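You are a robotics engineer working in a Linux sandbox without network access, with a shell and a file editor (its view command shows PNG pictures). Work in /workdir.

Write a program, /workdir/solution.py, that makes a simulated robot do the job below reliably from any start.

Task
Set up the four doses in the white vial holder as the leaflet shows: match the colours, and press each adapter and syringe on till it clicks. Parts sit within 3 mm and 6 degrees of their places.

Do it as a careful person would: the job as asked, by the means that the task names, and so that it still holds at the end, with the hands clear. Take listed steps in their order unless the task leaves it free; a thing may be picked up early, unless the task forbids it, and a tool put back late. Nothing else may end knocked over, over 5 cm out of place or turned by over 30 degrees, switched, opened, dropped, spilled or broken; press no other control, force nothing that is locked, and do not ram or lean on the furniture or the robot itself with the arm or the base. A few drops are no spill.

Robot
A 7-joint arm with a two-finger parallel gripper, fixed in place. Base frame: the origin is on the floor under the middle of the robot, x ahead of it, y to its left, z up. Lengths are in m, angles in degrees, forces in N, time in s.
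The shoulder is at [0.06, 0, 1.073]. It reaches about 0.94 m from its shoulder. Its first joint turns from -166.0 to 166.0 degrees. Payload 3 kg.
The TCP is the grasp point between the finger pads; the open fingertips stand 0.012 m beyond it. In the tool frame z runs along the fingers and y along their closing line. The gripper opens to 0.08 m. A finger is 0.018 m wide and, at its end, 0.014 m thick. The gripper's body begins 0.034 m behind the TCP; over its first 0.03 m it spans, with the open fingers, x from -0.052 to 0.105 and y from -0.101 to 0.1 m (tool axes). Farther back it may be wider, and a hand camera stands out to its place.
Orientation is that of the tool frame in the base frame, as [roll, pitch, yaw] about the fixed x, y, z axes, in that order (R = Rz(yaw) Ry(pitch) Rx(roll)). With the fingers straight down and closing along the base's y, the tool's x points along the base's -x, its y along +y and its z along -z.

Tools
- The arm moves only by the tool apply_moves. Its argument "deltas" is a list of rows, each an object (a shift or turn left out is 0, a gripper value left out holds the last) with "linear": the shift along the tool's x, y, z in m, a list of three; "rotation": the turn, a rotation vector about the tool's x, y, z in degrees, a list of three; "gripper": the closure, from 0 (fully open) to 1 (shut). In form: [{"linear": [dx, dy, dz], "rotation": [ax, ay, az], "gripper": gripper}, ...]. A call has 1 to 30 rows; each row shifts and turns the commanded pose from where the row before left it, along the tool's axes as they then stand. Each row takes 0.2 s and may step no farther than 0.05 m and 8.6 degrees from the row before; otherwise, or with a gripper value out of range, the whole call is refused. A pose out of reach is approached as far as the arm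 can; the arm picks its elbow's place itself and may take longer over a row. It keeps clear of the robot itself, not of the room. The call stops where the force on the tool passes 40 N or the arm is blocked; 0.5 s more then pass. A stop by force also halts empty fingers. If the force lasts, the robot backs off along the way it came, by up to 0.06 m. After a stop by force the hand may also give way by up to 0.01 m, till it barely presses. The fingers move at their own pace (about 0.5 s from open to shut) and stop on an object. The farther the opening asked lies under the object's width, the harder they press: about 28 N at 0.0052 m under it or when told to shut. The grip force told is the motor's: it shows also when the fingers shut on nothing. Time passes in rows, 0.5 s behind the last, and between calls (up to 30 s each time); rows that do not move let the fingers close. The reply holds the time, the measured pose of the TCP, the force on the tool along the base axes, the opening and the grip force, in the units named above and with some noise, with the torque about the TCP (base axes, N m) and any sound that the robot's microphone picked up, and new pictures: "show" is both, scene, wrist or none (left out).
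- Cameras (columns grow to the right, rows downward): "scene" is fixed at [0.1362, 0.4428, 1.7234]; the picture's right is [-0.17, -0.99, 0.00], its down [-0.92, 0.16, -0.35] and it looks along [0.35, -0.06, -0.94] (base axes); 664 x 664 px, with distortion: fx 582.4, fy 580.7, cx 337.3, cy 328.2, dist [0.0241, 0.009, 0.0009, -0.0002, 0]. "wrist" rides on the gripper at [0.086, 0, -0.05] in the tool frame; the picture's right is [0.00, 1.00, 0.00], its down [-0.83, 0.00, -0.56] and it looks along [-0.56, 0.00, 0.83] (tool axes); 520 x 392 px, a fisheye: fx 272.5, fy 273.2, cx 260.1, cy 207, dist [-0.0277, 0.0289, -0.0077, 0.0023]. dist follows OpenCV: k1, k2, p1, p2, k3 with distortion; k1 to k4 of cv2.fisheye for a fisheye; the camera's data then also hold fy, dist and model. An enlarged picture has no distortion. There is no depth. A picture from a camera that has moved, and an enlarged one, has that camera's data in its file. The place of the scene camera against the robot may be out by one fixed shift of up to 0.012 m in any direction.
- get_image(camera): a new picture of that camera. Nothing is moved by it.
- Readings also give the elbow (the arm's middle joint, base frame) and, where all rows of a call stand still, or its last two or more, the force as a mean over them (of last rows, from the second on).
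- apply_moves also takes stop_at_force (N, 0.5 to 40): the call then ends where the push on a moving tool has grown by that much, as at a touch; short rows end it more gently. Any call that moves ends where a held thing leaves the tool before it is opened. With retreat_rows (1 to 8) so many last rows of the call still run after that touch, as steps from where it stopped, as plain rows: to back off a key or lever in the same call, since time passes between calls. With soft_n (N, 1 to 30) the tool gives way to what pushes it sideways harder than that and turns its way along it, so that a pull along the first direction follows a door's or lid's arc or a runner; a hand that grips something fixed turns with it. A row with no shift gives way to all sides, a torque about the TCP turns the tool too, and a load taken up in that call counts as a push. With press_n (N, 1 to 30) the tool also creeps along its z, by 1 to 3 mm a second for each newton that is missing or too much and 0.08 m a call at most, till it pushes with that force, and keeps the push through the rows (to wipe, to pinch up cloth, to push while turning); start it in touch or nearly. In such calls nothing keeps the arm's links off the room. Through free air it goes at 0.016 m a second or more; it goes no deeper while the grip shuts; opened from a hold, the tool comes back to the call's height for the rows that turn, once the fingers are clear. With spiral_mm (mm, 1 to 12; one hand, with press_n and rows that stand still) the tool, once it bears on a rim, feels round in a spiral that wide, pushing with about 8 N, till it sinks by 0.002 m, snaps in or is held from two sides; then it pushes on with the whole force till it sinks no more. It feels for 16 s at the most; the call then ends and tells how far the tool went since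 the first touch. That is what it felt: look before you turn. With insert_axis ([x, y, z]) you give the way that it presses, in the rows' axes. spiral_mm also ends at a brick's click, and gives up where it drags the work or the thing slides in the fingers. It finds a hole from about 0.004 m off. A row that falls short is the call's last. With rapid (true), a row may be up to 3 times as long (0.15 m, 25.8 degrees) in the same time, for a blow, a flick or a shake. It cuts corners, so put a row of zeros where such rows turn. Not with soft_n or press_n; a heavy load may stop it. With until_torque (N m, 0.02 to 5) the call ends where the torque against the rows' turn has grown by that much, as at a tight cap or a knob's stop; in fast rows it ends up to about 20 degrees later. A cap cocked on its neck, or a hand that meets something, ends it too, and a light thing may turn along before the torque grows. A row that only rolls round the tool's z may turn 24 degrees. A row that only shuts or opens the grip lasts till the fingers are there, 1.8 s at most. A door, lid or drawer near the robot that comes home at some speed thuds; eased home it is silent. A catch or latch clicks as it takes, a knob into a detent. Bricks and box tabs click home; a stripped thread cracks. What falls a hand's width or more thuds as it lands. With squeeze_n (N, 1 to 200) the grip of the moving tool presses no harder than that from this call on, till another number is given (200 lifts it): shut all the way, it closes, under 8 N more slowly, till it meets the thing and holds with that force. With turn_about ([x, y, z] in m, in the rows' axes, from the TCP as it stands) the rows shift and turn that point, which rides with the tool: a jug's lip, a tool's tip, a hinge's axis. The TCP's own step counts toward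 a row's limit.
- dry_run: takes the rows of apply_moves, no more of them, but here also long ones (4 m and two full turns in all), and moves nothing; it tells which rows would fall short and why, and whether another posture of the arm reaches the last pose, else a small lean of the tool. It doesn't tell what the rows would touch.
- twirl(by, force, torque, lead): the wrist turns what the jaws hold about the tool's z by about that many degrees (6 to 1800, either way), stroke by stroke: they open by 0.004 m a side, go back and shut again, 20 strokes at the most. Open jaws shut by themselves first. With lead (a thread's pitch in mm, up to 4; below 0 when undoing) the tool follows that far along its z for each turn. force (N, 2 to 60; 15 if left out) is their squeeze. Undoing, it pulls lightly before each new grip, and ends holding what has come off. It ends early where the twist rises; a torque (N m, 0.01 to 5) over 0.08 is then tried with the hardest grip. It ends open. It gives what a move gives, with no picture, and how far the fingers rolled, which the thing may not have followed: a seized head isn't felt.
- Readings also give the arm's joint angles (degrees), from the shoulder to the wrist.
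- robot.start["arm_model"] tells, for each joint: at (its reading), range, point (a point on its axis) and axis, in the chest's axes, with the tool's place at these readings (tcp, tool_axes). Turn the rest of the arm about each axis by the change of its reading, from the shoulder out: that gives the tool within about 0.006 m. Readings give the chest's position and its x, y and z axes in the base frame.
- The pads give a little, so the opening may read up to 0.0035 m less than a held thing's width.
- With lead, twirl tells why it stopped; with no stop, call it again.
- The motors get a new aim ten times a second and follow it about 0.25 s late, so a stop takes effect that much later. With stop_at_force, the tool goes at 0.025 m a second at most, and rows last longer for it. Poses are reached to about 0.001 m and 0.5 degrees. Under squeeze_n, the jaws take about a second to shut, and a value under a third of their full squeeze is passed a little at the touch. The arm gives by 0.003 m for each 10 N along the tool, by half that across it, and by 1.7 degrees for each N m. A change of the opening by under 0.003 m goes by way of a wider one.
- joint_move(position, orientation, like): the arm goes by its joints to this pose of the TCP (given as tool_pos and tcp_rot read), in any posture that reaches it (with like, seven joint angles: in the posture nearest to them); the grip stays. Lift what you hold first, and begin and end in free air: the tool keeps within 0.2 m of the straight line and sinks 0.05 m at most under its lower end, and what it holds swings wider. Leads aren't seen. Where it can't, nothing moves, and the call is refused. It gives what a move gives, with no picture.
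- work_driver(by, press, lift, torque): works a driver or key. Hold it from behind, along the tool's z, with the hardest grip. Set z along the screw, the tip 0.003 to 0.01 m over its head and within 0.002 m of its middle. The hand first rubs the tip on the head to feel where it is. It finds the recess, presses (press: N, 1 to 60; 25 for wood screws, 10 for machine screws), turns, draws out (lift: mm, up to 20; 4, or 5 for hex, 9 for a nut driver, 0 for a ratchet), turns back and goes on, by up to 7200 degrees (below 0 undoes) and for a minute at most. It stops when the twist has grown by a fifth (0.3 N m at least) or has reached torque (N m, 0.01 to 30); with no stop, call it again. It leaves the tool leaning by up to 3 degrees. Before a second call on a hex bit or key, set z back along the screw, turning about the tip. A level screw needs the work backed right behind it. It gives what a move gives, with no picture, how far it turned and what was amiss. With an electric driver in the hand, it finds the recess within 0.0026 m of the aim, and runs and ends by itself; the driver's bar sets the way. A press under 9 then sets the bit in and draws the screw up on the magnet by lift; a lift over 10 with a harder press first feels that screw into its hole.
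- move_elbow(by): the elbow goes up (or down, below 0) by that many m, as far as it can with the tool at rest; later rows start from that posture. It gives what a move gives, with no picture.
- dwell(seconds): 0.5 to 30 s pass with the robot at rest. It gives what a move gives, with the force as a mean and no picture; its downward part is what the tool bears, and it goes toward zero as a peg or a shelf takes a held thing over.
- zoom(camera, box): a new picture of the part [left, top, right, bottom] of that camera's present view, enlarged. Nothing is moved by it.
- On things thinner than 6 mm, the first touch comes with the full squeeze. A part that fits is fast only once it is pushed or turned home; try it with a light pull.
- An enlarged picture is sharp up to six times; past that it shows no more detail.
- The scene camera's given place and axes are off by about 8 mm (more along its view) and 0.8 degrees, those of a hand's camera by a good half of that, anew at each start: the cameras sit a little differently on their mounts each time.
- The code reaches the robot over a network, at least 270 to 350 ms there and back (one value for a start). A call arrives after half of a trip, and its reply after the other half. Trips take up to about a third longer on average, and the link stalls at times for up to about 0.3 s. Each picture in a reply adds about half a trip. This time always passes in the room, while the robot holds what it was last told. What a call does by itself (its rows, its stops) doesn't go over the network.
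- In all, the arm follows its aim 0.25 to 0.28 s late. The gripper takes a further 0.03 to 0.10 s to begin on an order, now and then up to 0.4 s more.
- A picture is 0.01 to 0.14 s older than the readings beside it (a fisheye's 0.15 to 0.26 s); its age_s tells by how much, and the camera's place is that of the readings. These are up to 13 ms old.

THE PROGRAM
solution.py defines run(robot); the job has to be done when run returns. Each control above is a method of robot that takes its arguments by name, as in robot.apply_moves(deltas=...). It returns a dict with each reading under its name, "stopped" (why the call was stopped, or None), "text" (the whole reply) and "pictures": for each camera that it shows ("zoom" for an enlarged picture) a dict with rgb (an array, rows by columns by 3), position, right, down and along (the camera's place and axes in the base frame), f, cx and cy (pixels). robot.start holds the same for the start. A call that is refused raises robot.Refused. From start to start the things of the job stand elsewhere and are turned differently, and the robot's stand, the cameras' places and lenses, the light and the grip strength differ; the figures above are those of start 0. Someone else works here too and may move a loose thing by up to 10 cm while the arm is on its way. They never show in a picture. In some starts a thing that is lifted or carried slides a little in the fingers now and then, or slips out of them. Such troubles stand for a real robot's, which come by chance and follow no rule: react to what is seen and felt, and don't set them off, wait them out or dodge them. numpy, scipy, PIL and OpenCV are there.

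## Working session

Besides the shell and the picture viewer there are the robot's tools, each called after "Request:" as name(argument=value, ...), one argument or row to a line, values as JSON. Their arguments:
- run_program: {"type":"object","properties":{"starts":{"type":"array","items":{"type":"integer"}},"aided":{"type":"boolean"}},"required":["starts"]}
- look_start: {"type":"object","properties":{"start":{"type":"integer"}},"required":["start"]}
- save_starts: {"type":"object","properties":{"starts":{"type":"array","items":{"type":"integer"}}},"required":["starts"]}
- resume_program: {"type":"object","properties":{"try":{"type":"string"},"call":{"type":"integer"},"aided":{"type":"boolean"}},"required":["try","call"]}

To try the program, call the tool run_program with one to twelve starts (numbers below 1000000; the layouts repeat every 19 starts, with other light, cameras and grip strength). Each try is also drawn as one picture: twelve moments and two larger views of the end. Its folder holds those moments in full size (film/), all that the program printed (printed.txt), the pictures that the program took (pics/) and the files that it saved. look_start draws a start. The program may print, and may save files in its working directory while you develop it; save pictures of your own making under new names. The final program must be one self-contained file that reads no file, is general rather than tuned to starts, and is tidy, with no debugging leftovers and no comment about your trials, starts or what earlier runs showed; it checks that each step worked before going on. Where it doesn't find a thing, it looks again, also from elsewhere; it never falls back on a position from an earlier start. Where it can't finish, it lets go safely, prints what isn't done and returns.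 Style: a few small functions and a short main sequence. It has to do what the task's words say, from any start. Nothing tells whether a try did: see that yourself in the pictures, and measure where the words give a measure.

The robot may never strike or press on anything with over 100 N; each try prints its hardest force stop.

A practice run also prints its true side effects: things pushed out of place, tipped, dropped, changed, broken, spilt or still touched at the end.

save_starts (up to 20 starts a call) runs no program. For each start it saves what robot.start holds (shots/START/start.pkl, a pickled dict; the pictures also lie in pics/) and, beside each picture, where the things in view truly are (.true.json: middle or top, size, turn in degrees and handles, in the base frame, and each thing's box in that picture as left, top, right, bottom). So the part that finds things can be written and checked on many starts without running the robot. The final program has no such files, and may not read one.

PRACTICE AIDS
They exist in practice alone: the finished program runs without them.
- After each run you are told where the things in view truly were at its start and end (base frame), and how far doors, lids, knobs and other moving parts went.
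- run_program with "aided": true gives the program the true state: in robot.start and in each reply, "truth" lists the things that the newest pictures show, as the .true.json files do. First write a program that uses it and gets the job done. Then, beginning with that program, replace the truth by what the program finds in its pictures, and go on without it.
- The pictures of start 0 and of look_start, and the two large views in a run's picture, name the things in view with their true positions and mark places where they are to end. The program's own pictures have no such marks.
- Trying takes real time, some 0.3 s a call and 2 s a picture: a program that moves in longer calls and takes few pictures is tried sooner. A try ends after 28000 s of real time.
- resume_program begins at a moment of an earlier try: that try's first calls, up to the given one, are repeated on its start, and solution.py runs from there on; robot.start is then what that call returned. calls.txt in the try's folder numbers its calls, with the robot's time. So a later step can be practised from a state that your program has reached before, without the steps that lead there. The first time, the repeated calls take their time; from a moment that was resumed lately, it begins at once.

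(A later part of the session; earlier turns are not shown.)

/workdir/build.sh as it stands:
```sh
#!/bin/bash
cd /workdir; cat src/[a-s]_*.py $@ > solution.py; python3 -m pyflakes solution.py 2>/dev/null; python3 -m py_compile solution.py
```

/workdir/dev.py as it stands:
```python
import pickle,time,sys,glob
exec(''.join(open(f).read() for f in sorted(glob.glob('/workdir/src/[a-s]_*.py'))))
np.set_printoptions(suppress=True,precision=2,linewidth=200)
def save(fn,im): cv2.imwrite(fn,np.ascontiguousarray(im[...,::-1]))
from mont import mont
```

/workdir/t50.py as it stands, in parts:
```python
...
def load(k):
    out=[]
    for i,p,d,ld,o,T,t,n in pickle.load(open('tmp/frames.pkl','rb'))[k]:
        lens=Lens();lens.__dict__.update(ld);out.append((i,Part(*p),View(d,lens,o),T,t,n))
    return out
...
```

```bash
cd /workdir; for s in 3 12; do echo == $s; grep -v "stock [asp]" runs/032_start$s/notes.txt | grep -v "stock vial [023]" | cut -c1-120 | sed -n '/NOTE/,$p' | head -38; done; python3 - <<'EOF'
import pickle
L=pickle.load(open('/workdir/runs/032_start12/log.pkl','rb'))
last=None
for i,l in enumerate(L,1):
    for t in l['reply'].get('truth',[]):
        if t['name']=='red band vial':
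            s=(t['centre'],t.get('tilt'))
            if s!=last: print(i,l['reply'].get('time'),s)
            last=s
EOF
```

```text
== 3
[38] NOTE tipped
[38] TROUBLE vial 1 it was not found standing
[54]   stock vial 1 [0.48, 0.28, 0.26]
[54]   fallen 0.7260 [137.8 440.2 761. ] [-88.1 996.1   0. ]
[54] stand up -0.0013 20
[56]   hover 0.6111 [ 2.8 -1.7 -0. ] 6.2560
[62]   carry -66 0.0208
[80]   stock vial 1 [0.78, 0.28, 0.47]
[80] pick vial 1 -90 0 0 0.0528
[82]   hover 1.0000 [2.  0.5 0.2] 0.5000
[89]   held 0.0195 0.9900 [-0.2 -0.  -0.2] tilt -0.7 yaw 0.0 [0. 0. 0.]
[90]   weight [-0.28, 0.19, -0.26]
[91]   held 0.0195 1.0000 [-0.  -0.1 -0. ] tilt 0.0 yaw 0.0 [0. 0. 0.]
[91]   carry -90 0.0317
[93]   held 0.0194 1.0000 [ 0.1 -0.1 -0. ] tilt -0.1 yaw -0.0 [0. 0. 0.]
[96]   over [-0.  -0.3]
[98]   held 0.0195 1.0000 [ 0.4  0.1 -0. ] tilt -0.4 yaw -0.0 [0. 0. 0.]
[98]   pressed [ 0.1  0.2 -0.4] 0.2000 []
== 12
[38] NOTE tipped
[38] TROUBLE vial 1 it was not found standing
[54]   fallen 0.6548 [222.1 762.9 740. ] [   0.   -0. 1000.]
[54]   stock vial 1 [0.45, 0.28, 0.39]
[54]   fallen 0.8290 [337.4 450.2 761. ] [-906.1  423.1    0. ]
[54] stand up 0.0015 0
[56]   hover 0.9222 [1.8 1.6 0. ] 4.4919
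[62]   carry -81 0.0082
[80]   fallen 0.6717 [222.1 762.9 740. ] [   0.   -0. 1000.]
[80]   stock vial 1 [0.84, 0.52, 0.29]
[80] pick vial 1 -90 0 0 0.0267
[82]   hover 0.9778 [-0.5 -0.4  0.3] 0.6000
[89]   held 0.0191 0.9900 [ 0.   0.2 -0.3] tilt -0.7 yaw -0.0 [0. 0. 0.]
[90]   weight [0.13, -0.27, -0.45]
[91]   held 0.0191 1.0000 [ 0.   0.1 -0. ] tilt -0.0 yaw 0.0 [0. 0. 0.]
[91]   carry -90 0.0334
[92] STOP stopped in row 13: the held thing left the tool; the commanded pose is now the measured one
[92] TROUBLE vial 1 it slipped out
[108]   stock vial 1 [0.62, 0.57, 0.5]
[108]   fallen 0.6170 [339.4 631.3 740. ] [   0.   -0. 1000.]
[108] pick vial 1 -90 0 0 0.0261
[110]   hover 0.1778 [1.3 1.1 0. ] 0.3000
[110] TROUBLE vial 1 it is no longer where it was seen
[126]   stock vial 1 [0.56, 0.59, 0.37]
[126]   fallen 0.5868 [337.9 629.9 746. ] [   0.   -0. 1000.]
[126] pick vial 1 -90 0 0 0.0320
[128]   hover 0.1222 [ 1.5  0.6 -0.3] 1.2000
[128] TROUBLE vial 1 it is no longer where it was seen
[144]   stock vial 1 [0.55, 0.57, 0.62]
[144]   fallen 0.6160 [339.4 625.6 762. ] [   0.   -0. 1000.]
[144] pick vial 1 -90 0 0 0.0480
[146]   hover 0.0667 [-2.  -0.9 -0. ] 0.1000
[146] TROUBLE vial 1 it is no longer where it was seen
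[162]   stock vial 1 [0.47, 0.46, 0.4]
[162]   fallen 0.4662 [339.4 631.3 740. ] [   0.   -0. 1000.]
[162] TROUBLE vial 1 it was not found standing
1 7.8 ([0.353, 0.44, 0.775], 0)
32 91.8 ([0.352, 0.44, 0.775], 1)
34 94.4 ([0.352, 0.44, 0.784], 1)
36 99.6 ([0.329, 0.447, 0.781], 44)
37 100.9 ([0.308, 0.464, 0.761], 90)
63 187.8 ([0.297, 0.454, 0.797], 19)
64 190.3 ([0.298, 0.454, 0.779], 19)
65 191.6 ([0.308, 0.475, 0.775], 0)
90 264.4 ([0.308, 0.475, 0.785], 0)
92 269.2 ([0.334, 0.615, 0.782], 70)
```

```bash
cd /workdir; cp -r src tmp/src_v5; ./build.sh src/z_dev.py
```

```text
(no output)
```

Request:
run_program(
  starts=[67,68,69,70,71,72,73,74,75,76,77,78],
  aided=true,
)

```text
start 67: the program ran to its end; ended at 684 s after 341 calls; force stops 0; side effects: none; picture: runs/033_start67/film.png
truly, at the start (base frame, m): neck plate middle [0.496, 0.609, 0.746], turned 130.0 degrees; blue band vial middle [0.32, 0.321, 0.775], turned 36.0 degrees; red band vial middle [0.124, 0.461, 0.775], turned 136.0 degrees; green band vial middle [0.195, 0.49, 0.775], turned -105.0 degrees; yellow band vial middle [0.158, 0.615, 0.775], turned -44.0 degrees; blue vial adapter middle [0.391, 0.194, 0.757], turned 22.0 degrees; blue band syringe middle [0.575, 0.341, 0.811], turned -53.0 degrees; red vial adapter middle [0.617, 0.393, 0.757], turned -19.0 degrees; red band syringe middle [0.487, 0.274, 0.811], turned -53.0 degrees; green vial adapter middle [0.253, 0.676, 0.757], turned 163.0 degrees; green band syringe middle [0.532, 0.308, 0.811], turned -53.0 degrees; yellow vial adapter middle [0.332, 0.42, 0.757], turned 45.0 degrees; yellow band syringe middle [0.44, 0.24, 0.811], turned -53.0 degrees; red tape gun middle [0.097, 0.732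, 0.769], turned 55.0 degrees
truly, at the end (base frame, m): neck plate middle [0.387, 0.472, 0.799], turned 135.0 degrees; blue band vial middle [0.32, 0.538, 0.781], turned 35.0 degrees; red band vial middle [0.364, 0.494, 0.781], turned 136.0 degrees; green band vial middle [0.408, 0.45, 0.781], turned -102.0 degrees; yellow band vial middle [0.452, 0.406, 0.781], turned -63.0 degrees; blue vial adapter middle [0.32, 0.538, 0.824], turned 24.0 degrees; blue band syringe middle [0.321, 0.538, 0.897], turned -45.0 degrees; red vial adapter middle [0.365, 0.494, 0.824], turned -20.0 degrees; red band syringe middle [0.365, 0.494, 0.897], turned -45.0 degrees; green vial adapter middle [0.408, 0.45, 0.824], turned 154.0 degrees; green band syringe middle [0.409, 0.45, 0.897], turned -45.0 degrees; yellow vial adapter middle [0.452, 0.406, 0.824], turned 45.0 degrees; yellow band syringe middle [0.453, 0.406, 0.897], turned -45.0 degrees; syringe stand middle [0.508, 0.291, 0.76], turned -53.0 degrees
truly, parts that move: left spill locker door turns from 0 (shut) to 105 (open) degrees: 0 at the start, 0 to 0 on the way, 0 at the end; brown ward carton right bottom flap turns from 90 (shut) to 0 (open) degrees: -0 at the start, -0 to -0 on the way, -0 at the end; brown ward carton right wall turns from 90 (shut) to 0 (open) degrees: 2 at the start, 2 to 2 on the way, 2 at the end; brown ward carton right top flap turns from 90 (shut) to 0 (open) degrees: -0 at the start, -0 to -0 on the way, -0 at the end
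Trouble with the vial of dose 3: it is no longer where it was seen.
All four doses are set up.

start 68: the program ran to its end; ended at 599 s after 303 calls; force stops 0; side effects: none; picture: runs/033_start68/film.png
truly, at the start (base frame, m): neck plate middle [0.463, 0.535, 0.746], turned -43.0 degrees; blue band vial middle [0.345, 0.773, 0.775], turned -1.0 degrees; red band vial middle [0.12, 0.555, 0.775], turned 93.0 degrees; green band vial middle [0.238, 0.48, 0.775], turned -51.0 degrees; yellow band vial middle [0.094, 0.475, 0.775], turned -179.0 degrees; blue vial adapter middle [0.275, 0.677, 0.757], turned 34.0 degrees; blue band syringe middle [0.619, 0.401, 0.811], turned -47.0 degrees; red vial adapter middle [0.351, 0.414, 0.757], turned -93.0 degrees; red band syringe middle [0.539, 0.325, 0.811], turned -47.0 degrees; green vial adapter middle [0.251, 0.6, 0.757], turned -75.0 degrees; green band syringe middle [0.58, 0.363, 0.811], turned -47.0 degrees; yellow vial adapter middle [0.391, 0.261, 0.757], turned -55.0 degrees; yellow band syringe middle [0.497, 0.286, 0.811], turned -47.0 degrees; syringe stand middle [0.558, 0.344, 0.76], turned -47.0 degrees
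truly, at the end (base frame, m): neck plate middle [0.387, 0.471, 0.799], turned -45.0 degrees; blue band vial middle [0.32, 0.537, 0.781], turned 38.0 degrees; red band vial middle [0.364, 0.493, 0.781], turned 93.0 degrees; green band vial middle [0.409, 0.45, 0.781], turned -52.0 degrees; yellow band vial middle [0.453, 0.405, 0.781], turned 30.0 degrees; blue vial adapter middle [0.321, 0.537, 0.824], turned 34.0 degrees; blue band syringe middle [0.619, 0.401, 0.811], turned -48.0 degrees; red vial adapter middle [0.364, 0.493, 0.824], turned -94.0 degrees; red band syringe middle [0.539, 0.325, 0.811], turned -47.0 degrees; green vial adapter middle [0.409, 0.45, 0.824], turned -76.0 degrees; green band syringe middle [0.58, 0.363, 0.811], turned -47.0 degrees; yellow vial adapter middle [0.453, 0.405, 0.824], turned -54.0 degrees; yellow band syringe middle [0.497, 0.286, 0.811], turned -47.0 degrees; syringe stand middle [0.558, 0.344, 0.76], turned -47.0 degrees; left spill locker door middle [0.878, 0.262, 0.925], turned to 0.0 degrees (shut 0.0, open 105.0)
truly, parts that move: left spill locker door turns from 0 (shut) to 105 (open) degrees: 0 at the start, 0 to 0 on the way, 0 at the end; brown ward carton back top flap turns from 90 (shut) to 0 (open) degrees: 0 at the start, 0 to 0 on the way, 0 at the end; brown ward carton right bottom flap turns from 90 (shut) to 0 (open) degrees: -0 at the start, -0 to -0 on the way, -0 at the end; brown ward carton right wall turns from 90 (shut) to 0 (open) degrees: 2 at the start, 2 to 2 on the way, 2 at the end
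Trouble with the syringe of dose 1: the arm was stopped on its way.
Trouble with the syringe of dose 1: the arm was stopped on its way.
Trouble with the syringe of dose 1: the arm was stopped on its way.
Trouble with the syringe of dose 1: the arm was stopped on its way.
Trouble with the syringe of dose 1: the arm was stopped on its way.
Trouble with the syringe of dose 1: the arm was stopped on its way.
Stopped: the syringe of dose 1 could not be set. Not done: the syringe of dose 1, the syringe of dose 2, the syringe of dose 3, the syringe of dose 4

start 69: the program ran to its end; ended at 673 s after 350 calls; force stops 0; side effects: none; picture: runs/033_start69/film.png
truly, at the start (base frame, m): neck plate middle [0.461, 0.671, 0.746], turned -58.0 degrees; blue band vial middle [0.224, 0.765, 0.775], turned 139.0 degrees; red band vial middle [0.353, 0.44, 0.775], turned 21.0 degrees; green band vial middle [0.318, 0.809, 0.775], turned 88.0 degrees; yellow band vial middle [0.131, 0.699, 0.775], turned 134.0 degrees; blue vial adapter middle [0.168, 0.603, 0.757], turned 38.0 degrees; blue band syringe middle [0.585, 0.502, 0.811], turned -45.0 degrees; red vial adapter middle [0.412, 0.345, 0.757], turned -127.0 degrees; red band syringe middle [0.507, 0.423, 0.811], turned -45.0 degrees; green vial adapter middle [0.208, 0.487, 0.757], turned 55.0 degrees; green band syringe middle [0.547, 0.462, 0.811], turned -45.0 degrees; yellow vial adapter middle [0.274, 0.518, 0.757], turned 76.0 degrees; yellow band syringe middle [0.466, 0.382, 0.811], turned -45.0 degrees; syringe stand middle [0.525, 0.442, 0.76], turned -45.0 degrees
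truly, at the end (base frame, m): neck plate middle [0.351, 0.578, 0.799], turned -45.0 degrees; blue band vial middle [0.286, 0.643, 0.781], turned 140.0 degrees; red band vial middle [0.33, 0.6, 0.781], turned 21.0 degrees; green band vial middle [0.373, 0.555, 0.781], turned 29.0 degrees; yellow band vial middle [0.417, 0.512, 0.781], turned 136.0 degrees; blue vial adapter middle [0.286, 0.643, 0.824], turned 60.0 degrees; blue band syringe middle [0.286, 0.643, 0.897], turned -45.0 degrees; red vial adapter middle [0.33, 0.6, 0.824], turned -126.0 degrees; red band syringe middle [0.33, 0.6, 0.897], turned -45.0 degrees; green vial adapter middle [0.373, 0.555, 0.824], turned 57.0 degrees; green band syringe middle [0.374, 0.555, 0.897], turned -45.0 degrees; yellow vial adapter middle [0.417, 0.512, 0.824], turned 77.0 degrees; yellow band syringe middle [0.417, 0.511, 0.897], turned -45.0 degrees; syringe stand middle [0.525, 0.442, 0.76], turned -45.0 degrees
truly, parts that move: left spill locker door turns from 0 (shut) to 105 (open) degrees: 0 at the start, 0 to 0 on the way, 0 at the end; brown ward carton right top flap turns from 90 (shut) to 0 (open) degrees: -0 at the start, -0 to -0 on the way, -0 at the end; brown ward carton right wall turns from 90 (shut) to 0 (open) degrees: 2 at the start, 2 to 2 on the way, 2 at the end; brown ward carton right bottom flap turns from 90 (shut) to 0 (open) degrees: -0 at the start, -0 to -0 on the way, -0 at the end
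Trouble with the adapter of dose 4: it does not sit right in the fingers.
All four doses are set up.

start 70: the program ran to its end; ended at 826 s after 420 calls; force stops 0; side effects: none; picture: runs/033_start70/film.png
truly, at the start (base frame, m): neck plate middle [0.428, 0.452, 0.746], turned -43.0 degrees; blue band vial middle [0.116, 0.476, 0.775], turned 68.0 degrees; red band vial middle [0.073, 0.417, 0.775], turned 145.0 degrees; green band vial middle [0.263, 0.597, 0.775], turned 19.0 degrees; yellow band vial middle [0.188, 0.316, 0.775], turned 132.0 degrees; blue vial adapter middle [0.147, 0.396, 0.757], turned -102.0 degrees; blue band syringe middle [0.56, 0.288, 0.811], turned -39.0 degrees; red vial adapter middle [0.373, 0.242, 0.757], turned -42.0 degrees; red band syringe middle [0.491, 0.201, 0.811], turned -39.0 degrees; green vial adapter middle [0.333, 0.303, 0.757], turned -178.0 degrees; green band syringe middle [0.527, 0.245, 0.811], turned -39.0 degrees; yellow vial adapter middle [0.292, 0.166, 0.757], turned -85.0 degrees; yellow band syringe middle [0.455, 0.157, 0.811], turned -39.0 degrees; syringe stand middle [0.507, 0.223, 0.76], turned -39.0 degrees; left spill locker door middle [0.842, 0.156, 0.925], turned to 0.0 degrees (shut 0.0, open 105.0); dose leaflet middle [0.556, 0.558, 0.873], turned -47.0 degrees
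truly, at the end (base frame, m): neck plate middle [0.351, 0.366, 0.799], turned -45.0 degrees; blue band vial middle [0.285, 0.431, 0.781], turned 68.0 degrees; red band vial middle [0.329, 0.388, 0.781], turned 146.0 degrees; green band vial middle [0.373, 0.344, 0.781], turned 19.0 degrees; yellow band vial middle [0.418, 0.3, 0.781], turned 102.0 degrees; blue vial adapter middle [0.285, 0.431, 0.824], turned -100.0 degrees; blue band syringe middle [0.285, 0.431, 0.897], turned -45.0 degrees; red vial adapter middle [0.329, 0.388, 0.824], turned -39.0 degrees; red band syringe middle [0.329, 0.388, 0.897], turned -44.0 degrees; green vial adapter middle [0.373, 0.344, 0.824], turned -178.0 degrees; green band syringe middle [0.373, 0.344, 0.897], turned -45.0 degrees; yellow vial adapter middle [0.418, 0.3, 0.824], turned -113.0 degrees; yellow band syringe middle [0.418, 0.301, 0.897], turned -46.0 degrees; syringe stand middle [0.508, 0.223, 0.76], turned -39.0 degrees; dose leaflet middle [0.556, 0.558, 0.873], turned -47.0 degrees
truly, parts that move: left spill locker door turns from 0 (shut) to 105 (open) degrees: 0 at the start, 0 to 0 on the way, 0 at the end; brown ward carton right wall turns from 90 (shut) to 0 (open) degrees: 2 at the start, 2 to 2 on the way, 2 at the end; brown ward carton right bottom flap turns from 90 (shut) to 0 (open) degrees: -0 at the start, -0 to -0 on the way, -0 at the end; brown ward carton right top flap turns from 90 (shut) to 0 (open) degrees: -0 at the start, -0 to -0 on the way, -0 at the end
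Trouble with the adapter of dose 4: it is no longer where it was seen.
Trouble with the syringe of dose 3: it would not go in.
All four doses are set up.

start 71: the program ran to its end; ended at 644 s after 323 calls; force stops 0; side effects: none; picture: runs/033_start71/film.png
truly, at the start (base frame, m): neck plate middle [0.532, 0.605, 0.746], turned -42.0 degrees; blue band vial middle [0.284, 0.327, 0.775], turned -1.0 degrees; red band vial middle [0.262, 0.426, 0.775], turned 131.0 degrees; green band vial middle [0.308, 0.712, 0.775], turned 108.0 degrees; yellow band vial middle [0.205, 0.625, 0.775], turned 69.0 degrees; blue vial adapter middle [0.461, 0.351, 0.757], turned 105.0 degrees; blue band syringe middle [0.58, 0.368, 0.811], turned -41.0 degrees; red vial adapter middle [0.308, 0.497, 0.757], turned 48.0 degrees; red band syringe middle [0.509, 0.284, 0.811], turned -41.0 degrees; green vial adapter middle [0.263, 0.575, 0.757], turned 172.0 degrees; green band syringe middle [0.546, 0.326, 0.811], turned -41.0 degrees; yellow vial adapter middle [0.157, 0.572, 0.757], turned -17.0 degrees; yellow band syringe middle [0.471, 0.241, 0.811], turned -41.0 degrees; syringe stand middle [0.526, 0.305, 0.76], turned -41.0 degrees
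truly, at the end (base frame, m): neck plate middle [0.422, 0.507, 0.799], turned -45.0 degrees; blue band vial middle [0.355, 0.573, 0.781], turned 0.0 degrees; red band vial middle [0.4, 0.529, 0.781], turned 134.0 degrees; green band vial middle [0.443, 0.485, 0.781], turned 108.0 degrees; yellow band vial middle [0.487, 0.442, 0.781], turned 59.0 degrees; blue vial adapter middle [0.355, 0.573, 0.824], turned 103.0 degrees; blue band syringe middle [0.356, 0.573, 0.897], turned -44.0 degrees; red vial adapter middle [0.4, 0.529, 0.824], turned 48.0 degrees; red band syringe middle [0.4, 0.528, 0.897], turned -45.0 degrees; green vial adapter middle [0.443, 0.485, 0.824], turned 171.0 degrees; green band syringe middle [0.444, 0.485, 0.897], turned -45.0 degrees; yellow vial adapter middle [0.487, 0.442, 0.824], turned -25.0 degrees; yellow band syringe middle [0.488, 0.442, 0.897], turned -44.0 degrees; syringe stand middle [0.527, 0.305, 0.76], turned -41.0 degrees
truly, parts that move: left spill locker door turns from 0 (shut) to 105 (open) degrees: 0 at the start, 0 to 0 on the way, 0 at the end; brown ward carton right wall turns from 90 (shut) to 0 (open) degrees: 2 at the start, 2 to 2 on the way, 2 at the end; brown ward carton right bottom flap turns from 90 (shut) to 0 (open) degrees: -0 at the start, -0 to -0 on the way, -0 at the end
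All four doses are set up.

start 72: the program ran to its end; ended at 651 s after 323 calls; force stops 0; side effects: none; picture: runs/033_start72/film.png
truly, at the start (base frame, m): neck plate middle [0.427, 0.424, 0.746], turned -41.0 degrees; blue band vial middle [0.192, 0.454, 0.775], turned 95.0 degrees; red band vial middle [0.085, 0.419, 0.775], turned 150.0 degrees; green band vial middle [0.236, 0.536, 0.775], turned -131.0 degrees; yellow band vial middle [0.191, 0.289, 0.775], turned 28.0 degrees; blue vial adapter middle [0.307, 0.296, 0.757], turned -133.0 degrees; blue band syringe middle [0.523, 0.229, 0.811], turned -50.0 degrees; red vial adapter middle [0.32, 0.239, 0.757], turned 21.0 degrees; red band syringe middle [0.439, 0.157, 0.811], turned -50.0 degrees; green vial adapter middle [0.123, 0.484, 0.757], turned -36.0 degrees; green band syringe middle [0.482, 0.193, 0.811], turned -50.0 degrees; yellow vial adapter middle [0.213, 0.224, 0.757], turned -142.0 degrees; yellow band syringe middle [0.394, 0.121, 0.811], turned -50.0 degrees; red tape gun middle [0.062, 0.626, 0.769], turned 55.0 degrees
truly, at the end (base frame, m): neck plate middle [0.351, 0.366, 0.799], turned -45.0 degrees; blue band vial middle [0.285, 0.431, 0.781], turned 95.0 degrees; red band vial middle [0.329, 0.389, 0.781], turned 149.0 degrees; green band vial middle [0.373, 0.344, 0.781], turned -131.0 degrees; yellow band vial middle [0.416, 0.3, 0.781], turned 38.0 degrees; blue vial adapter middle [0.285, 0.431, 0.824], turned -133.0 degrees; blue band syringe middle [0.285, 0.432, 0.897], turned -45.0 degrees; red vial adapter middle [0.329, 0.389, 0.824], turned 20.0 degrees; red band syringe middle [0.33, 0.388, 0.897], turned -45.0 degrees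; green vial adapter middle [0.373, 0.344, 0.824], turned -36.0 degrees; green band syringe middle [0.374, 0.344, 0.897], turned -45.0 degrees; yellow vial adapter middle [0.417, 0.3, 0.824], turned -101.0 degrees; yellow band syringe middle [0.417, 0.301, 0.897], turned -45.0 degrees; syringe stand middle [0.459, 0.175, 0.76], turned -50.0 degrees; dose leaflet middle [0.562, 0.573, 0.873], turned -34.0 degrees
truly, parts that move: left spill locker door turns from 0 (shut) to 105 (open) degrees: 0 at the start, 0 to 0 on the way, 0 at the end; brown ward carton right bottom flap turns from 90 (shut) to 0 (open) degrees: -0 at the start, -0 to -0 on the way, -0 at the end; brown ward carton right wall turns from 90 (shut) to 0 (open) degrees: 2 at the start, 2 to 2 on the way, 2 at the end
All four doses are set up.

start 73: the program ran to its end; ended at 627 s after 323 calls; force stops 0; side effects: none; picture: runs/033_start73/film.png
truly, at the start (base frame, m): neck plate middle [0.371, 0.565, 0.746], turned -45.0 degrees; blue band vial middle [0.002, 0.483, 0.775], turned 74.0 degrees; red band vial middle [0.069, 0.558, 0.775], turned -19.0 degrees; green band vial middle [0.169, 0.62, 0.775], turned -25.0 degrees; yellow band vial middle [0.144, 0.338, 0.775], turned -105.0 degrees; blue vial adapter middle [0.262, 0.397, 0.757], turned -54.0 degrees; blue band syringe middle [0.51, 0.387, 0.811], turned -42.0 degrees; red vial adapter middle [0.227, 0.465, 0.757], turned -7.0 degrees; red band syringe middle [0.436, 0.305, 0.811], turned -42.0 degrees; green vial adapter middle [0.12, 0.423, 0.757], turned 141.0 degrees; green band syringe middle [0.474, 0.346, 0.811], turned -42.0 degrees; yellow vial adapter middle [0.323, 0.338,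 0.757], turned 166.0 degrees; yellow band syringe middle [0.397, 0.263, 0.811], turned -42.0 degrees
truly, at the end (base frame, m): neck plate middle [0.316, 0.472, 0.799], turned -45.0 degrees; blue band vial middle [0.25, 0.537, 0.781], turned 73.0 degrees; red band vial middle [0.294, 0.493, 0.781], turned -21.0 degrees; green band vial middle [0.337, 0.45, 0.781], turned -25.0 degrees; yellow band vial middle [0.381, 0.406, 0.781], turned 106.0 degrees; blue vial adapter middle [0.25, 0.537, 0.824], turned -55.0 degrees; blue band syringe middle [0.25, 0.538, 0.897], turned -45.0 degrees; red vial adapter middle [0.294, 0.493, 0.824], turned -8.0 degrees; red band syringe middle [0.294, 0.493, 0.897], turned -45.0 degrees; green vial adapter middle [0.337, 0.45, 0.824], turned 141.0 degrees; green band syringe middle [0.337, 0.45, 0.897], turned -45.0 degrees; yellow vial adapter middle [0.381, 0.406, 0.824], turned 157.0 degrees; yellow band syringe middle [0.382, 0.406, 0.897], turned -45.0 degrees; syringe stand middle [0.453, 0.325, 0.76], turned -42.0 degrees; dose leaflet middle [0.442, 0.738, 0.873], turned -43.0 degrees
truly, parts that move: left spill locker door turns from 0 (shut) to 105 (open) degrees: 0 at the start, 0 to 0 on the way, 0 at the end; brown ward carton right bottom flap turns from 90 (shut) to 0 (open) degrees: -0 at the start, -0 to -0 on the way, -0 at the end; brown ward carton right wall turns from 90 (shut) to 0 (open) degrees: 2 at the start, 2 to 2 on the way, 2 at the end
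All four doses are set up.

start 74: the program ran to its end; ended at 595 s after 323 calls; force stops 0; side effects: none; picture: runs/033_start74/film.png
truly, at the start (base frame, m): neck plate middle [0.427, 0.453, 0.746], turned -43.0 degrees; blue band vial middle [0.243, 0.53, 0.775], turned 133.0 degrees; red band vial middle [0.121, 0.487, 0.775], turned -74.0 degrees; green band vial middle [0.274, 0.6, 0.775], turned -180.0 degrees; yellow band vial middle [0.2, 0.468, 0.775], turned -37.0 degrees; blue vial adapter middle [0.277, 0.315, 0.757], turned 31.0 degrees; blue band syringe middle [0.559, 0.29, 0.811], turned -41.0 degrees; red vial adapter middle [0.293, 0.253, 0.757], turned 180.0 degrees; red band syringe middle [0.488, 0.205, 0.811], turned -41.0 degrees; green vial adapter middle [0.211, 0.279, 0.757], turned -127.0 degrees; green band syringe middle [0.525, 0.247, 0.811], turned -41.0 degrees; yellow vial adapter middle [0.193, 0.391, 0.757], turned 58.0 degrees; yellow band syringe middle [0.45, 0.162, 0.811], turned -41.0 degrees; dose leaflet middle [0.499, 0.635, 0.873], turned -53.0 degrees; syringe stand middle [0.505, 0.226, 0.76], turned -40.0 degrees
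truly, at the end (base frame, m): neck plate middle [0.352, 0.366, 0.799], turned -45.0 degrees; blue band vial middle [0.285, 0.431, 0.781], turned 133.0 degrees; red band vial middle [0.329, 0.388, 0.781], turned -73.0 degrees; green band vial middle [0.372, 0.343, 0.781], turned -180.0 degrees; yellow band vial middle [0.417, 0.3, 0.781], turned 174.0 degrees; blue vial adapter middle [0.285, 0.431, 0.824], turned 31.0 degrees; blue band syringe middle [0.286, 0.431, 0.897], turned -45.0 degrees; red vial adapter middle [0.329, 0.388, 0.824], turned 179.0 degrees; red band syringe middle [0.33, 0.388, 0.897], turned -44.0 degrees; green vial adapter middle [0.373, 0.343, 0.824], turned -128.0 degrees; green band syringe middle [0.374, 0.343, 0.897], turned -45.0 degrees; yellow vial adapter middle [0.417, 0.3, 0.824], turned 98.0 degrees; yellow band syringe middle [0.418, 0.299, 0.897], turned -45.0 degrees; syringe stand middle [0.505, 0.226, 0.76], turned -40.0 degrees
truly, parts that move: left spill locker door turns from 0 (shut) to 105 (open) degrees: 0 at the start, 0 to 0 on the way, 0 at the end; brown ward carton right wall turns from 90 (shut) to 0 (open) degrees: 2 at the start, 2 to 2 on the way, 2 at the end; brown ward carton right bottom flap turns from 90 (shut) to 0 (open) degrees: -0 at the start, -0 to -0 on the way, -0 at the end
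All four doses are set up.

start 75: the program ran to its end; ended at 568 s after 302 calls; force stops 0; side effects: none; picture: runs/033_start75/film.png
truly, at the start (base frame, m): neck plate middle [0.438, 0.614, 0.746], turned -56.0 degrees; blue band vial middle [0.271, 0.623, 0.775], turned 16.0 degrees; red band vial middle [0.354, 0.339, 0.775], turned -11.0 degrees; green band vial middle [0.22, 0.547, 0.775], turned 108.0 degrees; yellow band vial middle [0.127, 0.484, 0.775], turned 111.0 degrees; blue vial adapter middle [0.31, 0.444, 0.757], turned -158.0 degrees; blue band syringe middle [0.587, 0.399, 0.811], turned -34.0 degrees; red vial adapter middle [0.242, 0.392, 0.757], turned -41.0 degrees; red band syringe middle [0.526, 0.307, 0.811], turned -34.0 degrees; green vial adapter middle [0.415, 0.181, 0.757], turned -17.0 degrees; green band syringe middle [0.557, 0.354, 0.811], turned -34.0 degrees; yellow vial adapter middle [0.379, 0.256, 0.757], turned 118.0 degrees; yellow band syringe middle [0.493, 0.26, 0.811], turned -34.0 degrees
truly, at the end (base frame, m): neck plate middle [0.387, 0.471, 0.799], turned -45.0 degrees; blue band vial middle [0.321, 0.538, 0.781], turned 20.0 degrees; red band vial middle [0.365, 0.493, 0.781], turned -10.0 degrees; green band vial middle [0.409, 0.45, 0.781], turned 112.0 degrees; yellow band vial middle [0.453, 0.406, 0.781], turned -39.0 degrees; blue vial adapter middle [0.321, 0.538, 0.824], turned -158.0 degrees; blue band syringe middle [0.322, 0.538, 0.897], turned -45.0 degrees; red vial adapter middle [0.366, 0.493, 0.824], turned -37.0 degrees; red band syringe middle [0.366, 0.493, 0.897], turned -45.0 degrees; green vial adapter middle [0.409, 0.45, 0.824], turned -19.0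 degrees; green band syringe middle [0.41, 0.451, 0.897], turned -45.0 degrees; yellow vial adapter middle [0.453, 0.406, 0.824], turned 87.0 degrees; yellow band syringe middle [0.454, 0.406, 0.897], turned -45.0 degrees; syringe stand middle [0.54, 0.33, 0.76], turned -34.0 degrees
truly, parts that move: left spill locker door turns from 0 (shut) to 105 (open) degrees: 0 at the start, 0 to 0 on the way, 0 at the end; brown ward carton right bottom flap turns from 90 (shut) to 0 (open) degrees: -0 at the start, -0 to -0 on the way, -0 at the end
All four doses are set up.

start 76: the program ran to its end; ended at 655 s after 347 calls; force stops 0; side effects: none; picture: runs/033_start76/film.png
truly, at the start (base frame, m): neck plate middle [0.534, 0.578, 0.746], turned -44.0 degrees; blue band vial middle [0.343, 0.455, 0.775], turned -144.0 degrees; red band vial middle [0.198, 0.53, 0.775], turned -67.0 degrees; green band vial middle [0.389, 0.726, 0.775], turned -62.0 degrees; yellow band vial middle [0.278, 0.63, 0.775], turned -23.0 degrees; blue vial adapter middle [0.355, 0.345, 0.757], turned -53.0 degrees; blue band syringe middle [0.682, 0.402, 0.811], turned -51.0 degrees; red vial adapter middle [0.306, 0.529, 0.757], turned 39.0 degrees; red band syringe middle [0.597, 0.332, 0.811], turned -51.0 degrees; green vial adapter middle [0.43, 0.264, 0.757], turned 114.0 degrees; green band syringe middle [0.64, 0.367, 0.811], turned -51.0 degrees; yellow vial adapter middle [0.502, 0.145, 0.757], turned 25.0 degrees; yellow band syringe middle [0.551, 0.297, 0.811], turned -51.0 degrees; syringe stand middle [0.617, 0.349, 0.76], turned -51.0 degrees
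truly, at the end (base frame, m): neck plate middle [0.458, 0.471, 0.799], turned -45.0 degrees; blue band vial middle [0.391, 0.537, 0.781], turned -144.0 degrees; red band vial middle [0.435, 0.494, 0.781], turned -65.0 degrees; green band vial middle [0.478, 0.45, 0.781], turned -63.0 degrees; yellow band vial middle [0.523, 0.406, 0.781], turned 167.0 degrees; blue vial adapter middle [0.391, 0.537, 0.824], turned -42.0 degrees; blue band syringe middle [0.392, 0.537, 0.897], turned -45.0 degrees; red vial adapter middle [0.435, 0.494, 0.824], turned 39.0 degrees; red band syringe middle [0.435, 0.493, 0.897], turned -45.0 degrees; green vial adapter middle [0.479, 0.45, 0.824], turned 115.0 degrees; green band syringe middle [0.479, 0.449, 0.897], turned -45.0 degrees; yellow vial adapter middle [0.523, 0.406, 0.824], turned -15.0 degrees; yellow band syringe middle [0.523, 0.405, 0.897], turned -45.0 degrees; syringe stand middle [0.617, 0.349, 0.76], turned -51.0 degrees
truly, parts that move: left spill locker door turns from 0 (shut) to 105 (open) degrees: 0 at the start, 0 to 0 on the way, 0 at the end; brown ward carton right bottom flap turns from 90 (shut) to 0 (open) degrees: -0 at the start, -0 to -0 on the way, -0 at the end; brown ward carton right wall turns from 90 (shut) to 0 (open) degrees: 2 at the start, 2 to 2 on the way, 2 at the end; brown ward carton right top flap turns from 90 (shut) to 0 (open) degrees: -0 at the start, -0 to -0 on the way, -0 at the end
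Trouble with the neck plate: the hand met something on its way down.
All four doses are set up.

start 77: the program ran to its end; ended at 634 s after 324 calls; force stops 0; side effects: none; picture: runs/033_start77/film.png
truly, at the start (base frame, m): neck plate middle [0.441, 0.655, 0.746], turned -41.0 degrees; blue band vial middle [0.117, 0.679, 0.775], turned 132.0 degrees; red band vial middle [0.328, 0.469, 0.775], turned -81.0 degrees; green band vial middle [0.263, 0.776, 0.775], turned 166.0 degrees; yellow band vial middle [0.191, 0.716, 0.775], turned -128.0 degrees; blue vial adapter middle [0.338, 0.359, 0.757], turned -32.0 degrees; blue band syringe middle [0.553, 0.492, 0.811], turned -47.0 degrees; red vial adapter middle [0.265, 0.566, 0.757], turned 99.0 degrees; red band syringe middle [0.473, 0.415, 0.811], turned -47.0 degrees; green vial adapter middle [0.23, 0.614, 0.757], turned -27.0 degrees; green band syringe middle [0.514, 0.453, 0.811], turned -47.0 degrees; yellow vial adapter middle [0.18, 0.507, 0.757], turned 91.0 degrees; yellow band syringe middle [0.431, 0.376, 0.811], turned -47.0 degrees
truly, at the end (base frame, m): neck plate middle [0.352, 0.578, 0.799], turned 135.0 degrees; blue band vial middle [0.285, 0.643, 0.781], turned 132.0 degrees; red band vial middle [0.329, 0.599, 0.781], turned -71.0 degrees; green band vial middle [0.373, 0.556, 0.781], turned 166.0 degrees; yellow band vial middle [0.418, 0.512, 0.781], turned 102.0 degrees; blue vial adapter middle [0.285, 0.643, 0.824], turned -32.0 degrees; blue band syringe middle [0.286, 0.643, 0.897], turned -45.0 degrees; red vial adapter middle [0.329, 0.599, 0.824], turned 100.0 degrees; red band syringe middle [0.33, 0.599, 0.897], turned -45.0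 degrees; green vial adapter middle [0.373, 0.556, 0.824], turned -24.0 degrees; green band syringe middle [0.373, 0.556, 0.897], turned -45.0 degrees; yellow vial adapter middle [0.418, 0.512, 0.824], turned 131.0 degrees; yellow band syringe middle [0.418, 0.513, 0.897], turned -45.0 degrees; syringe stand middle [0.492, 0.435, 0.76], turned -47.0 degrees
truly, parts that move: left spill locker door turns from 0 (shut) to 105 (open) degrees: 0 at the start, 0 to 0 on the way, 0 at the end; brown ward carton right wall turns from 90 (shut) to 0 (open) degrees: 2 at the start, 2 to 2 on the way, 2 at the end; brown ward carton right bottom flap turns from 90 (shut) to 0 (open) degrees: -0 at the start, -0 to -0 on the way, -0 at the end
All four doses are set up.

start 78: the program ran to its end; ended at 666 s after 341 calls; force stops 0; side effects: none; picture: runs/033_start78/film.png
truly, at the start (base frame, m): neck plate middle [0.44, 0.423, 0.746], turned -43.0 degrees; blue band vial middle [0.213, 0.535, 0.775], turned 31.0 degrees; red band vial middle [0.15, 0.339, 0.775], turned 86.0 degrees; green band vial middle [0.296, 0.567, 0.775], turned -156.0 degrees; yellow band vial middle [0.115, 0.452, 0.775], turned -37.0 degrees; blue vial adapter middle [0.355, 0.259, 0.757], turned 38.0 degrees; blue band syringe middle [0.615, 0.32, 0.811], turned -46.0 degrees; red vial adapter middle [0.438, 0.131, 0.757], turned -3.0 degrees; red band syringe middle [0.536, 0.243, 0.811], turned -46.0 degrees; green vial adapter middle [0.362, 0.14, 0.757], turned 10.0 degrees; green band syringe middle [0.576, 0.282, 0.811], turned -46.0 degrees; yellow vial adapter middle [0.311, 0.183, 0.757], turned -99.0 degrees; yellow band syringe middle [0.494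, 0.204, 0.811], turned -46.0 degrees
truly, at the end (base frame, m): neck plate middle [0.352, 0.365, 0.799], turned -45.0 degrees; blue band vial middle [0.285, 0.431, 0.781], turned 97.0 degrees; red band vial middle [0.329, 0.388, 0.781], turned 86.0 degrees; green band vial middle [0.373, 0.344, 0.781], turned -156.0 degrees; yellow band vial middle [0.416, 0.3, 0.781], turned -67.0 degrees; blue vial adapter middle [0.285, 0.431, 0.824], turned 38.0 degrees; blue band syringe middle [0.286, 0.431, 0.897], turned -45.0 degrees; red vial adapter middle [0.329, 0.388, 0.824], turned -4.0 degrees; red band syringe middle [0.33, 0.388, 0.897], turned -45.0 degrees; green vial adapter middle [0.373, 0.344, 0.824], turned 11.0 degrees; green band syringe middle [0.373, 0.343, 0.897], turned -45.0 degrees; yellow vial adapter middle [0.417, 0.3, 0.824], turned -80.0 degrees; yellow band syringe middle [0.417, 0.3, 0.897], turned -45.0 degrees; syringe stand middle [0.555, 0.262, 0.76], turned -46.0 degrees
truly, parts that move: left spill locker door turns from 0 (shut) to 105 (open) degrees: 0 at the start, 0 to 0 on the way, 0 at the end; brown ward carton right wall turns from 90 (shut) to 0 (open) degrees: 2 at the start, 2 to 2 on the way, 2 at the end; brown ward carton right top flap turns from 90 (shut) to 0 (open) degrees: -0 at the start, -0 to -0 on the way, -0 at the end; brown ward carton right bottom flap turns from 90 (shut) to 0 (open) degrees: -0 at the start, -0 to -0 on the way, -0 at the end
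Trouble with the vial of dose 1: it is no longer where it was seen.
All four doses are set up.
```

```bash
cd /workdir; python3 rep.py runs/033_start* | cut -c1-200; grep -n -A3 "pick syringe" runs/033_start68/notes.txt | head -8; python3 - <<'EOF'
import pickle
L=pickle.load(open('/workdir/runs/033_start68/log.pkl','rb'))
n=0
for i,l in enumerate(L,1):
    if 'out of reach' in l['reply']['text'] and n<3:
        n+=1; print(i,l['reply']['text'][:520]); print(L[i-2]['reply'].get('joint angles'), L[i-3]['reply'].get('joint angles'))
EOF
```

```text
033_start67 OK worst [np.float64(1.3), 1] calls 341 t 683.7
   [45] green band vial moved [ 5. 83.  0.] tilt 0 (last seen 44)
   [66] TROUBLE vial 2 it is no longer where it was seen
   extra presses 1
033_start68 BAD ['blue band syringe 339mm 0deg', 'red band syringe 257mm 1deg', 'green band syringe 210mm 1deg'] worst [np.float64(338.9), 1] calls 303 t 599.2
   [250] TROUBLE syringe 0 the arm was stopped on its way
   [262] TROUBLE syringe 0 the arm was stopped on its way
   [271] TROUBLE syringe 0 the arm was stopped on its way
   [280] TROUBLE syringe 0 the arm was stopped on its way
   [293] TROUBLE syringe 0 the arm was stopped on its way
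   [300] TROUBLE syringe 0 the arm was stopped on its way
033_start69 OK worst [np.float64(1.0), 0] calls 350 t 672.8
   [225] TROUBLE adapter 3 it does not sit right in the fingers
   extra presses 1
033_start70 OK worst [np.float64(1.7), 1] calls 420 t 825.7
   [215] yellow vial adapter moved [ 52. -39.   0.] tilt 0 (last seen 214)
   [216] TROUBLE adapter 3 it is no longer where it was seen
   [350] TROUBLE syringe 2 it would not go in
   [393]   held 0.0103 0.4200 [8.6 2.4 1.7] tilt -1.4 yaw 4.4 [ 4.  0. 13.]
   extra presses 8
033_start71 OK worst [np.float64(1.4), 1] calls 323 t 643.4
   [95]   held 0.0187 0.9600 [-0.  -0.5 -9.1] tilt 0.3 yaw -0.0 [0. 0. 4.]
   extra presses 1
033_start72 OK worst [np.float64(1.6), 1] calls 323 t 650.7
   extra presses 1
033_start73 OK worst [np.float64(0.9), 1] calls 323 t 626.4
   extra presses 1
033_start74 OK worst [np.float64(2.1), 1] calls 323 t 594.8
   extra presses 1
033_start75 OK worst [np.float64(1.8), 1] calls 302 t 567.8
   [171]   held 0.0144 0.8300 [ 3.1 -0.2  1.4] tilt -6.0 yaw 0.1 [0. 0. 0.]
033_start76 OK worst [np.float64(1.3), 1] calls 347 t 655.2
   [57]   held 0.0191 0.9800 [ 4.7  0.8 -0.1] tilt -0.0 yaw -0.0 [0. 0. 0.]
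   [116] TROUBLE plate None the hand met something on its way down
   extra presses 1
033_start77 OK worst [np.float64(1.3), 1] calls 324 t 634.3
   extra presses 1
033_start78 OK worst [np.float64(1.5), 1] calls 341 t 665.9
   [25] blue band vial moved [ 2. 54.  0.] tilt 0 (last seen 24)
   [26] TROUBLE vial 0 it is no longer where it was seen
   extra presses 1
127:[238] pick syringe 0 -2 0 0 0.0040
128-[240]   hover 0.8571 [ 1.5 -1.  -0.2] 0.2000
129-[247]   held 0.0102 0.9200 [ 0.8  0.8 -0. ] tilt -0.7 yaw 0.2 [0. 0. 0.]
130-[248]   weight [0.08, 0.05, -0.1]
250 time: 509.6
tool_pos: [0.4885, 0.4595, 0.9702]
tcp_rot: [179.6, 0.2, -46.6]
force: [-0.6, -0.4, -1.4]
moment: [-0.02, 0.0, 0.01]
grip_width: 0.0102
grasp_force: 34.8
joint angles: [163.9, -71.3, -89.7, 101.6, -71.2, 86.7, -48.5]
elbow: [0.3694, -0.0061, 1.1751]
out of reach, approached as far as the arm can: row 12 (row 12: joint 1 at its end (1 is at the shoulder); short by 0.01 m and 0.0 degrees)
joints allow a turn about the tool's z of: [160.0, -160.0]
chest position: [0.0003, -0.0001, 1.073]
chest axes: [[1.0,
None [163.2, -74.3, -99.1, 88.5, -73.9, 81.9, -63.8]
262 time: 530.8
tool_pos: [0.6207, 0.3979, 1.0318]
tcp_rot: [179.8, 0.5, -48.0]
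force: [0.6, -0.4, -0.5]
moment: [-0.02, -0.01, 0.01]
grip_width: 0.0798
grasp_force: 0.1
joint angles: [163.7, -69.2, -89.2, 82.2, -68.9, 93.5, -65.2]
elbow: [0.3671, -0.0042, 1.1887]
out of reach, approached as far as the arm can: row 1 (row 1: joint 1 at its end (1 is at the shoulder); short by 0.01 m and 0.0 degrees)
joints allow a turn about the tool's z of: [180.0, -140.0]
chest position: [0.0003, -0.0001, 1.073]
chest axes: [[1.0, 0.
[163.2, -70.6, -90.1, 84.0, -70.2, 91.8, -64.5] [162.5, -74.5, -95.3, 87.8, -73.7, 85.4, -63.1]
263 time: 531.9
tool_pos: [0.6217, 0.3965, 1.0379]
tcp_rot: [179.8, 0.5, -48.1]
force: [0.0, 0.1, -0.3]
moment: [-0.02, 0.01, 0.0]
grip_width: 0.0798
grasp_force: 0.0
joint angles: [163.7, -68.8, -88.9, 81.8, -68.5, 94.0, -65.5]
elbow: [0.3653, -0.0054, 1.1897]
out of reach, approached as far as the arm can: row 1 (row 1: joint 1 at its end (1 is at the shoulder); short by 0.006 m and 0.0 degrees)
joints allow a turn about the tool's z of: [180.0, -140.0]
chest position: [0.0003, -0.0001, 1.073]
chest axes: [[1.0, 0.0,
[163.7, -69.2, -89.2, 82.2, -68.9, 93.5, -65.2] [163.2, -70.6, -90.1, 84.0, -70.2, 91.8, -64.5]
```

```bash
cd /workdir; cat > t56.py <<'EOF'
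import pickle,sys,numpy as np
np.set_printoptions(suppress=True,precision=0,linewidth=200)
def swivel(r):
    S=np.array([0.06,0,1.073]);from scipy.spatial.transform import Rotation as R
    z=R.from_euler('xyz',r['tcp_rot'],degrees=True).as_matrix()[:,2]
    W=np.array(r['tool_pos'])-0.21*z-S;W/=np.linalg.norm(W)
    e=np.array(r['elbow'])-S;e-=W*(e@W);u=np.array([0,0,1.])-W*W[2]
    return np.degrees(np.arctan2(np.cross(u,e)@W,u@e))
for run in sys.argv[1:]:
    L=pickle.load(open(run+'/log.pkl','rb'))
    R=[(i,l['reply']) for i,l in enumerate(L,1) if 'joint angles' in l['reply']]
    J=np.array([r['joint angles'] for i,r in R]);s=np.array([swivel(r) for i,r in R])
    print(run[5:],'j1',J[:,0].min(),J[:,0].max(),'j3',J[:,2].min(),J[:,2].max(),'j7',J[:,6].min(),J[:,6].max(),'ez',min(r['elbow'][2] for i,r in R),'sw',s[::25])
EOF
python3 t56.py runs/033_start* runs/023_start*
```

```text
033_start67 j1 -1.5 61.2 j3 -3.5 55.0 j7 -169.7 87.4 ez 1.1505 sw [-0. 14. 14. 10. 11.  2. 43. 10.  2. -0.]
033_start68 j1 29.3 164.0 j3 -104.9 30.6 j7 -160.2 89.5 ez 1.1043 sw [ -1.  14.   9.  18. -11. -13. -21.  75.  61.]
033_start69 j1 25.7 79.8 j3 -15.1 25.7 j7 -147.1 90.0 ez 1.086 sw [-0.  8.  8.  9. 18.  5. 11. 10. 12.  9. -0.]
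033_start70 j1 -2.8 55.3 j3 -8.1 50.8 j7 -116.4 95.6 ez 1.2579 sw [-3.  9.  4. 12.  5.  6. 10.  9.  0. -2.  1. -2.]
033_start71 j1 7.2 56.9 j3 6.3 40.6 j7 -107.8 110.5 ez 1.1227 sw [ 2. 21. 17. 15. 21. 24. 19. 12.  9. 10.]
033_start72 j1 17.2 89.6 j3 -39.4 40.7 j7 -179.9 85.7 ez 1.284 sw [ 8. -4. -5.  1.  4.  4.  6. -0. -0. -1.]
033_start73 j1 48.7 95.8 j3 -43.7 15.6 j7 -112.8 91.1 ez 1.2239 sw [  1.   3.   1.  -3.   0.   0.  -1. -15. -10.  -3.]
033_start74 j1 37.3 155.4 j3 -121.7 18.2 j7 -101.4 85.9 ez 1.2565 sw [  1.   4.   1. -12.  -8.  -4.  -9.  39.  35.  30.]
033_start75 j1 29.1 73.0 j3 -20.9 22.1 j7 -122.1 85.5 ez 1.1798 sw [-1.  7.  5.  6.  4. -0. -1. -7. -5.]
033_start76 j1 21.7 97.5 j3 -54.1 24.4 j7 -116.2 79.6 ez 1.1123 sw [ -0.   9.  13. -12. -10.  -5. -12. -14. -13. -14.]
033_start77 j1 23.9 63.7 j3 5.4 39.1 j7 -150.1 100.7 ez 1.0981 sw [ 5. 27. 23.  7. 16. 12. 10. 14. 12. 10.]
033_start78 j1 0.8 79.0 j3 -29.8 50.2 j7 -162.2 84.5 ez 1.2547 sw [ 6.  4.  3.  2.  2.  7.  3. 11.  4.  1.]
023_start57 j1 31.0 99.9 j3 -56.3 15.5 j7 -115.6 76.2 ez 1.1074 sw [ -1.   4.   7.   3. -10.  -5. -14. -14. -16. -14.]
023_start58 j1 27.0 69.4 j3 -2.5 33.6 j7 -151.6 93.2 ez 1.0973 sw [ 3. 20. 21.  0. 18.  8.  4.  7.  4.  8.]
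023_start59 j1 -29.1 45.2 j3 5.1 64.8 j7 -148.8 86.7 ez 1.2324 sw [-6. 11.  8. 30. 12. 10. 17. 11.  6. -2.]
023_start60 j1 5.1 53.3 j3 5.2 57.2 j7 -108.0 91.7 ez 1.2026 sw [ -4.  15.  21.  12. -19.  16.  13.   5.   6.  -8.]
023_start61 j1 7.4 81.6 j3 -75.5 7.7 j7 -82.5 80.3 ez 1.149 sw [ -1.   1.  -1.  -4.  -4.  -8.  -5. -10.  -6. -10.  -8. -10.  -9.  -8. -10. -36. -29.]
023_start62 j1 35.9 80.1 j3 -27.5 26.9 j7 -131.9 88.5 ez 1.2373 sw [ 3.  1. -0.  4.  4.  6.  4. -7. -0. -1.]
023_start63 j1 10.0 55.4 j3 -2.4 50.9 j7 -102.1 94.1 ez 1.1233 sw [ 1. 25. 19.  9.  6. 16. 15.  7. -0.  0.]
023_start64 j1 38.2 79.3 j3 -31.3 7.8 j7 -80.3 80.7 ez 1.2815 sw [ 4. -1. -0.  0.]
023_start65 j1 -23.7 42.4 j3 -27.1 31.5 j7 -95.6 87.4 ez 1.2922 sw [ 5. -1. -1.  0.  2.  1.  3.  1.  1. -1. -2. -1. -0. -3.]
023_start66 j1 10.7 56.7 j3 -4.7 39.6 j7 -161.2 85.8 ez 1.2205 sw [-1. 10.  7. 20.  6.  9. 10. -1.  1.  1.]
```

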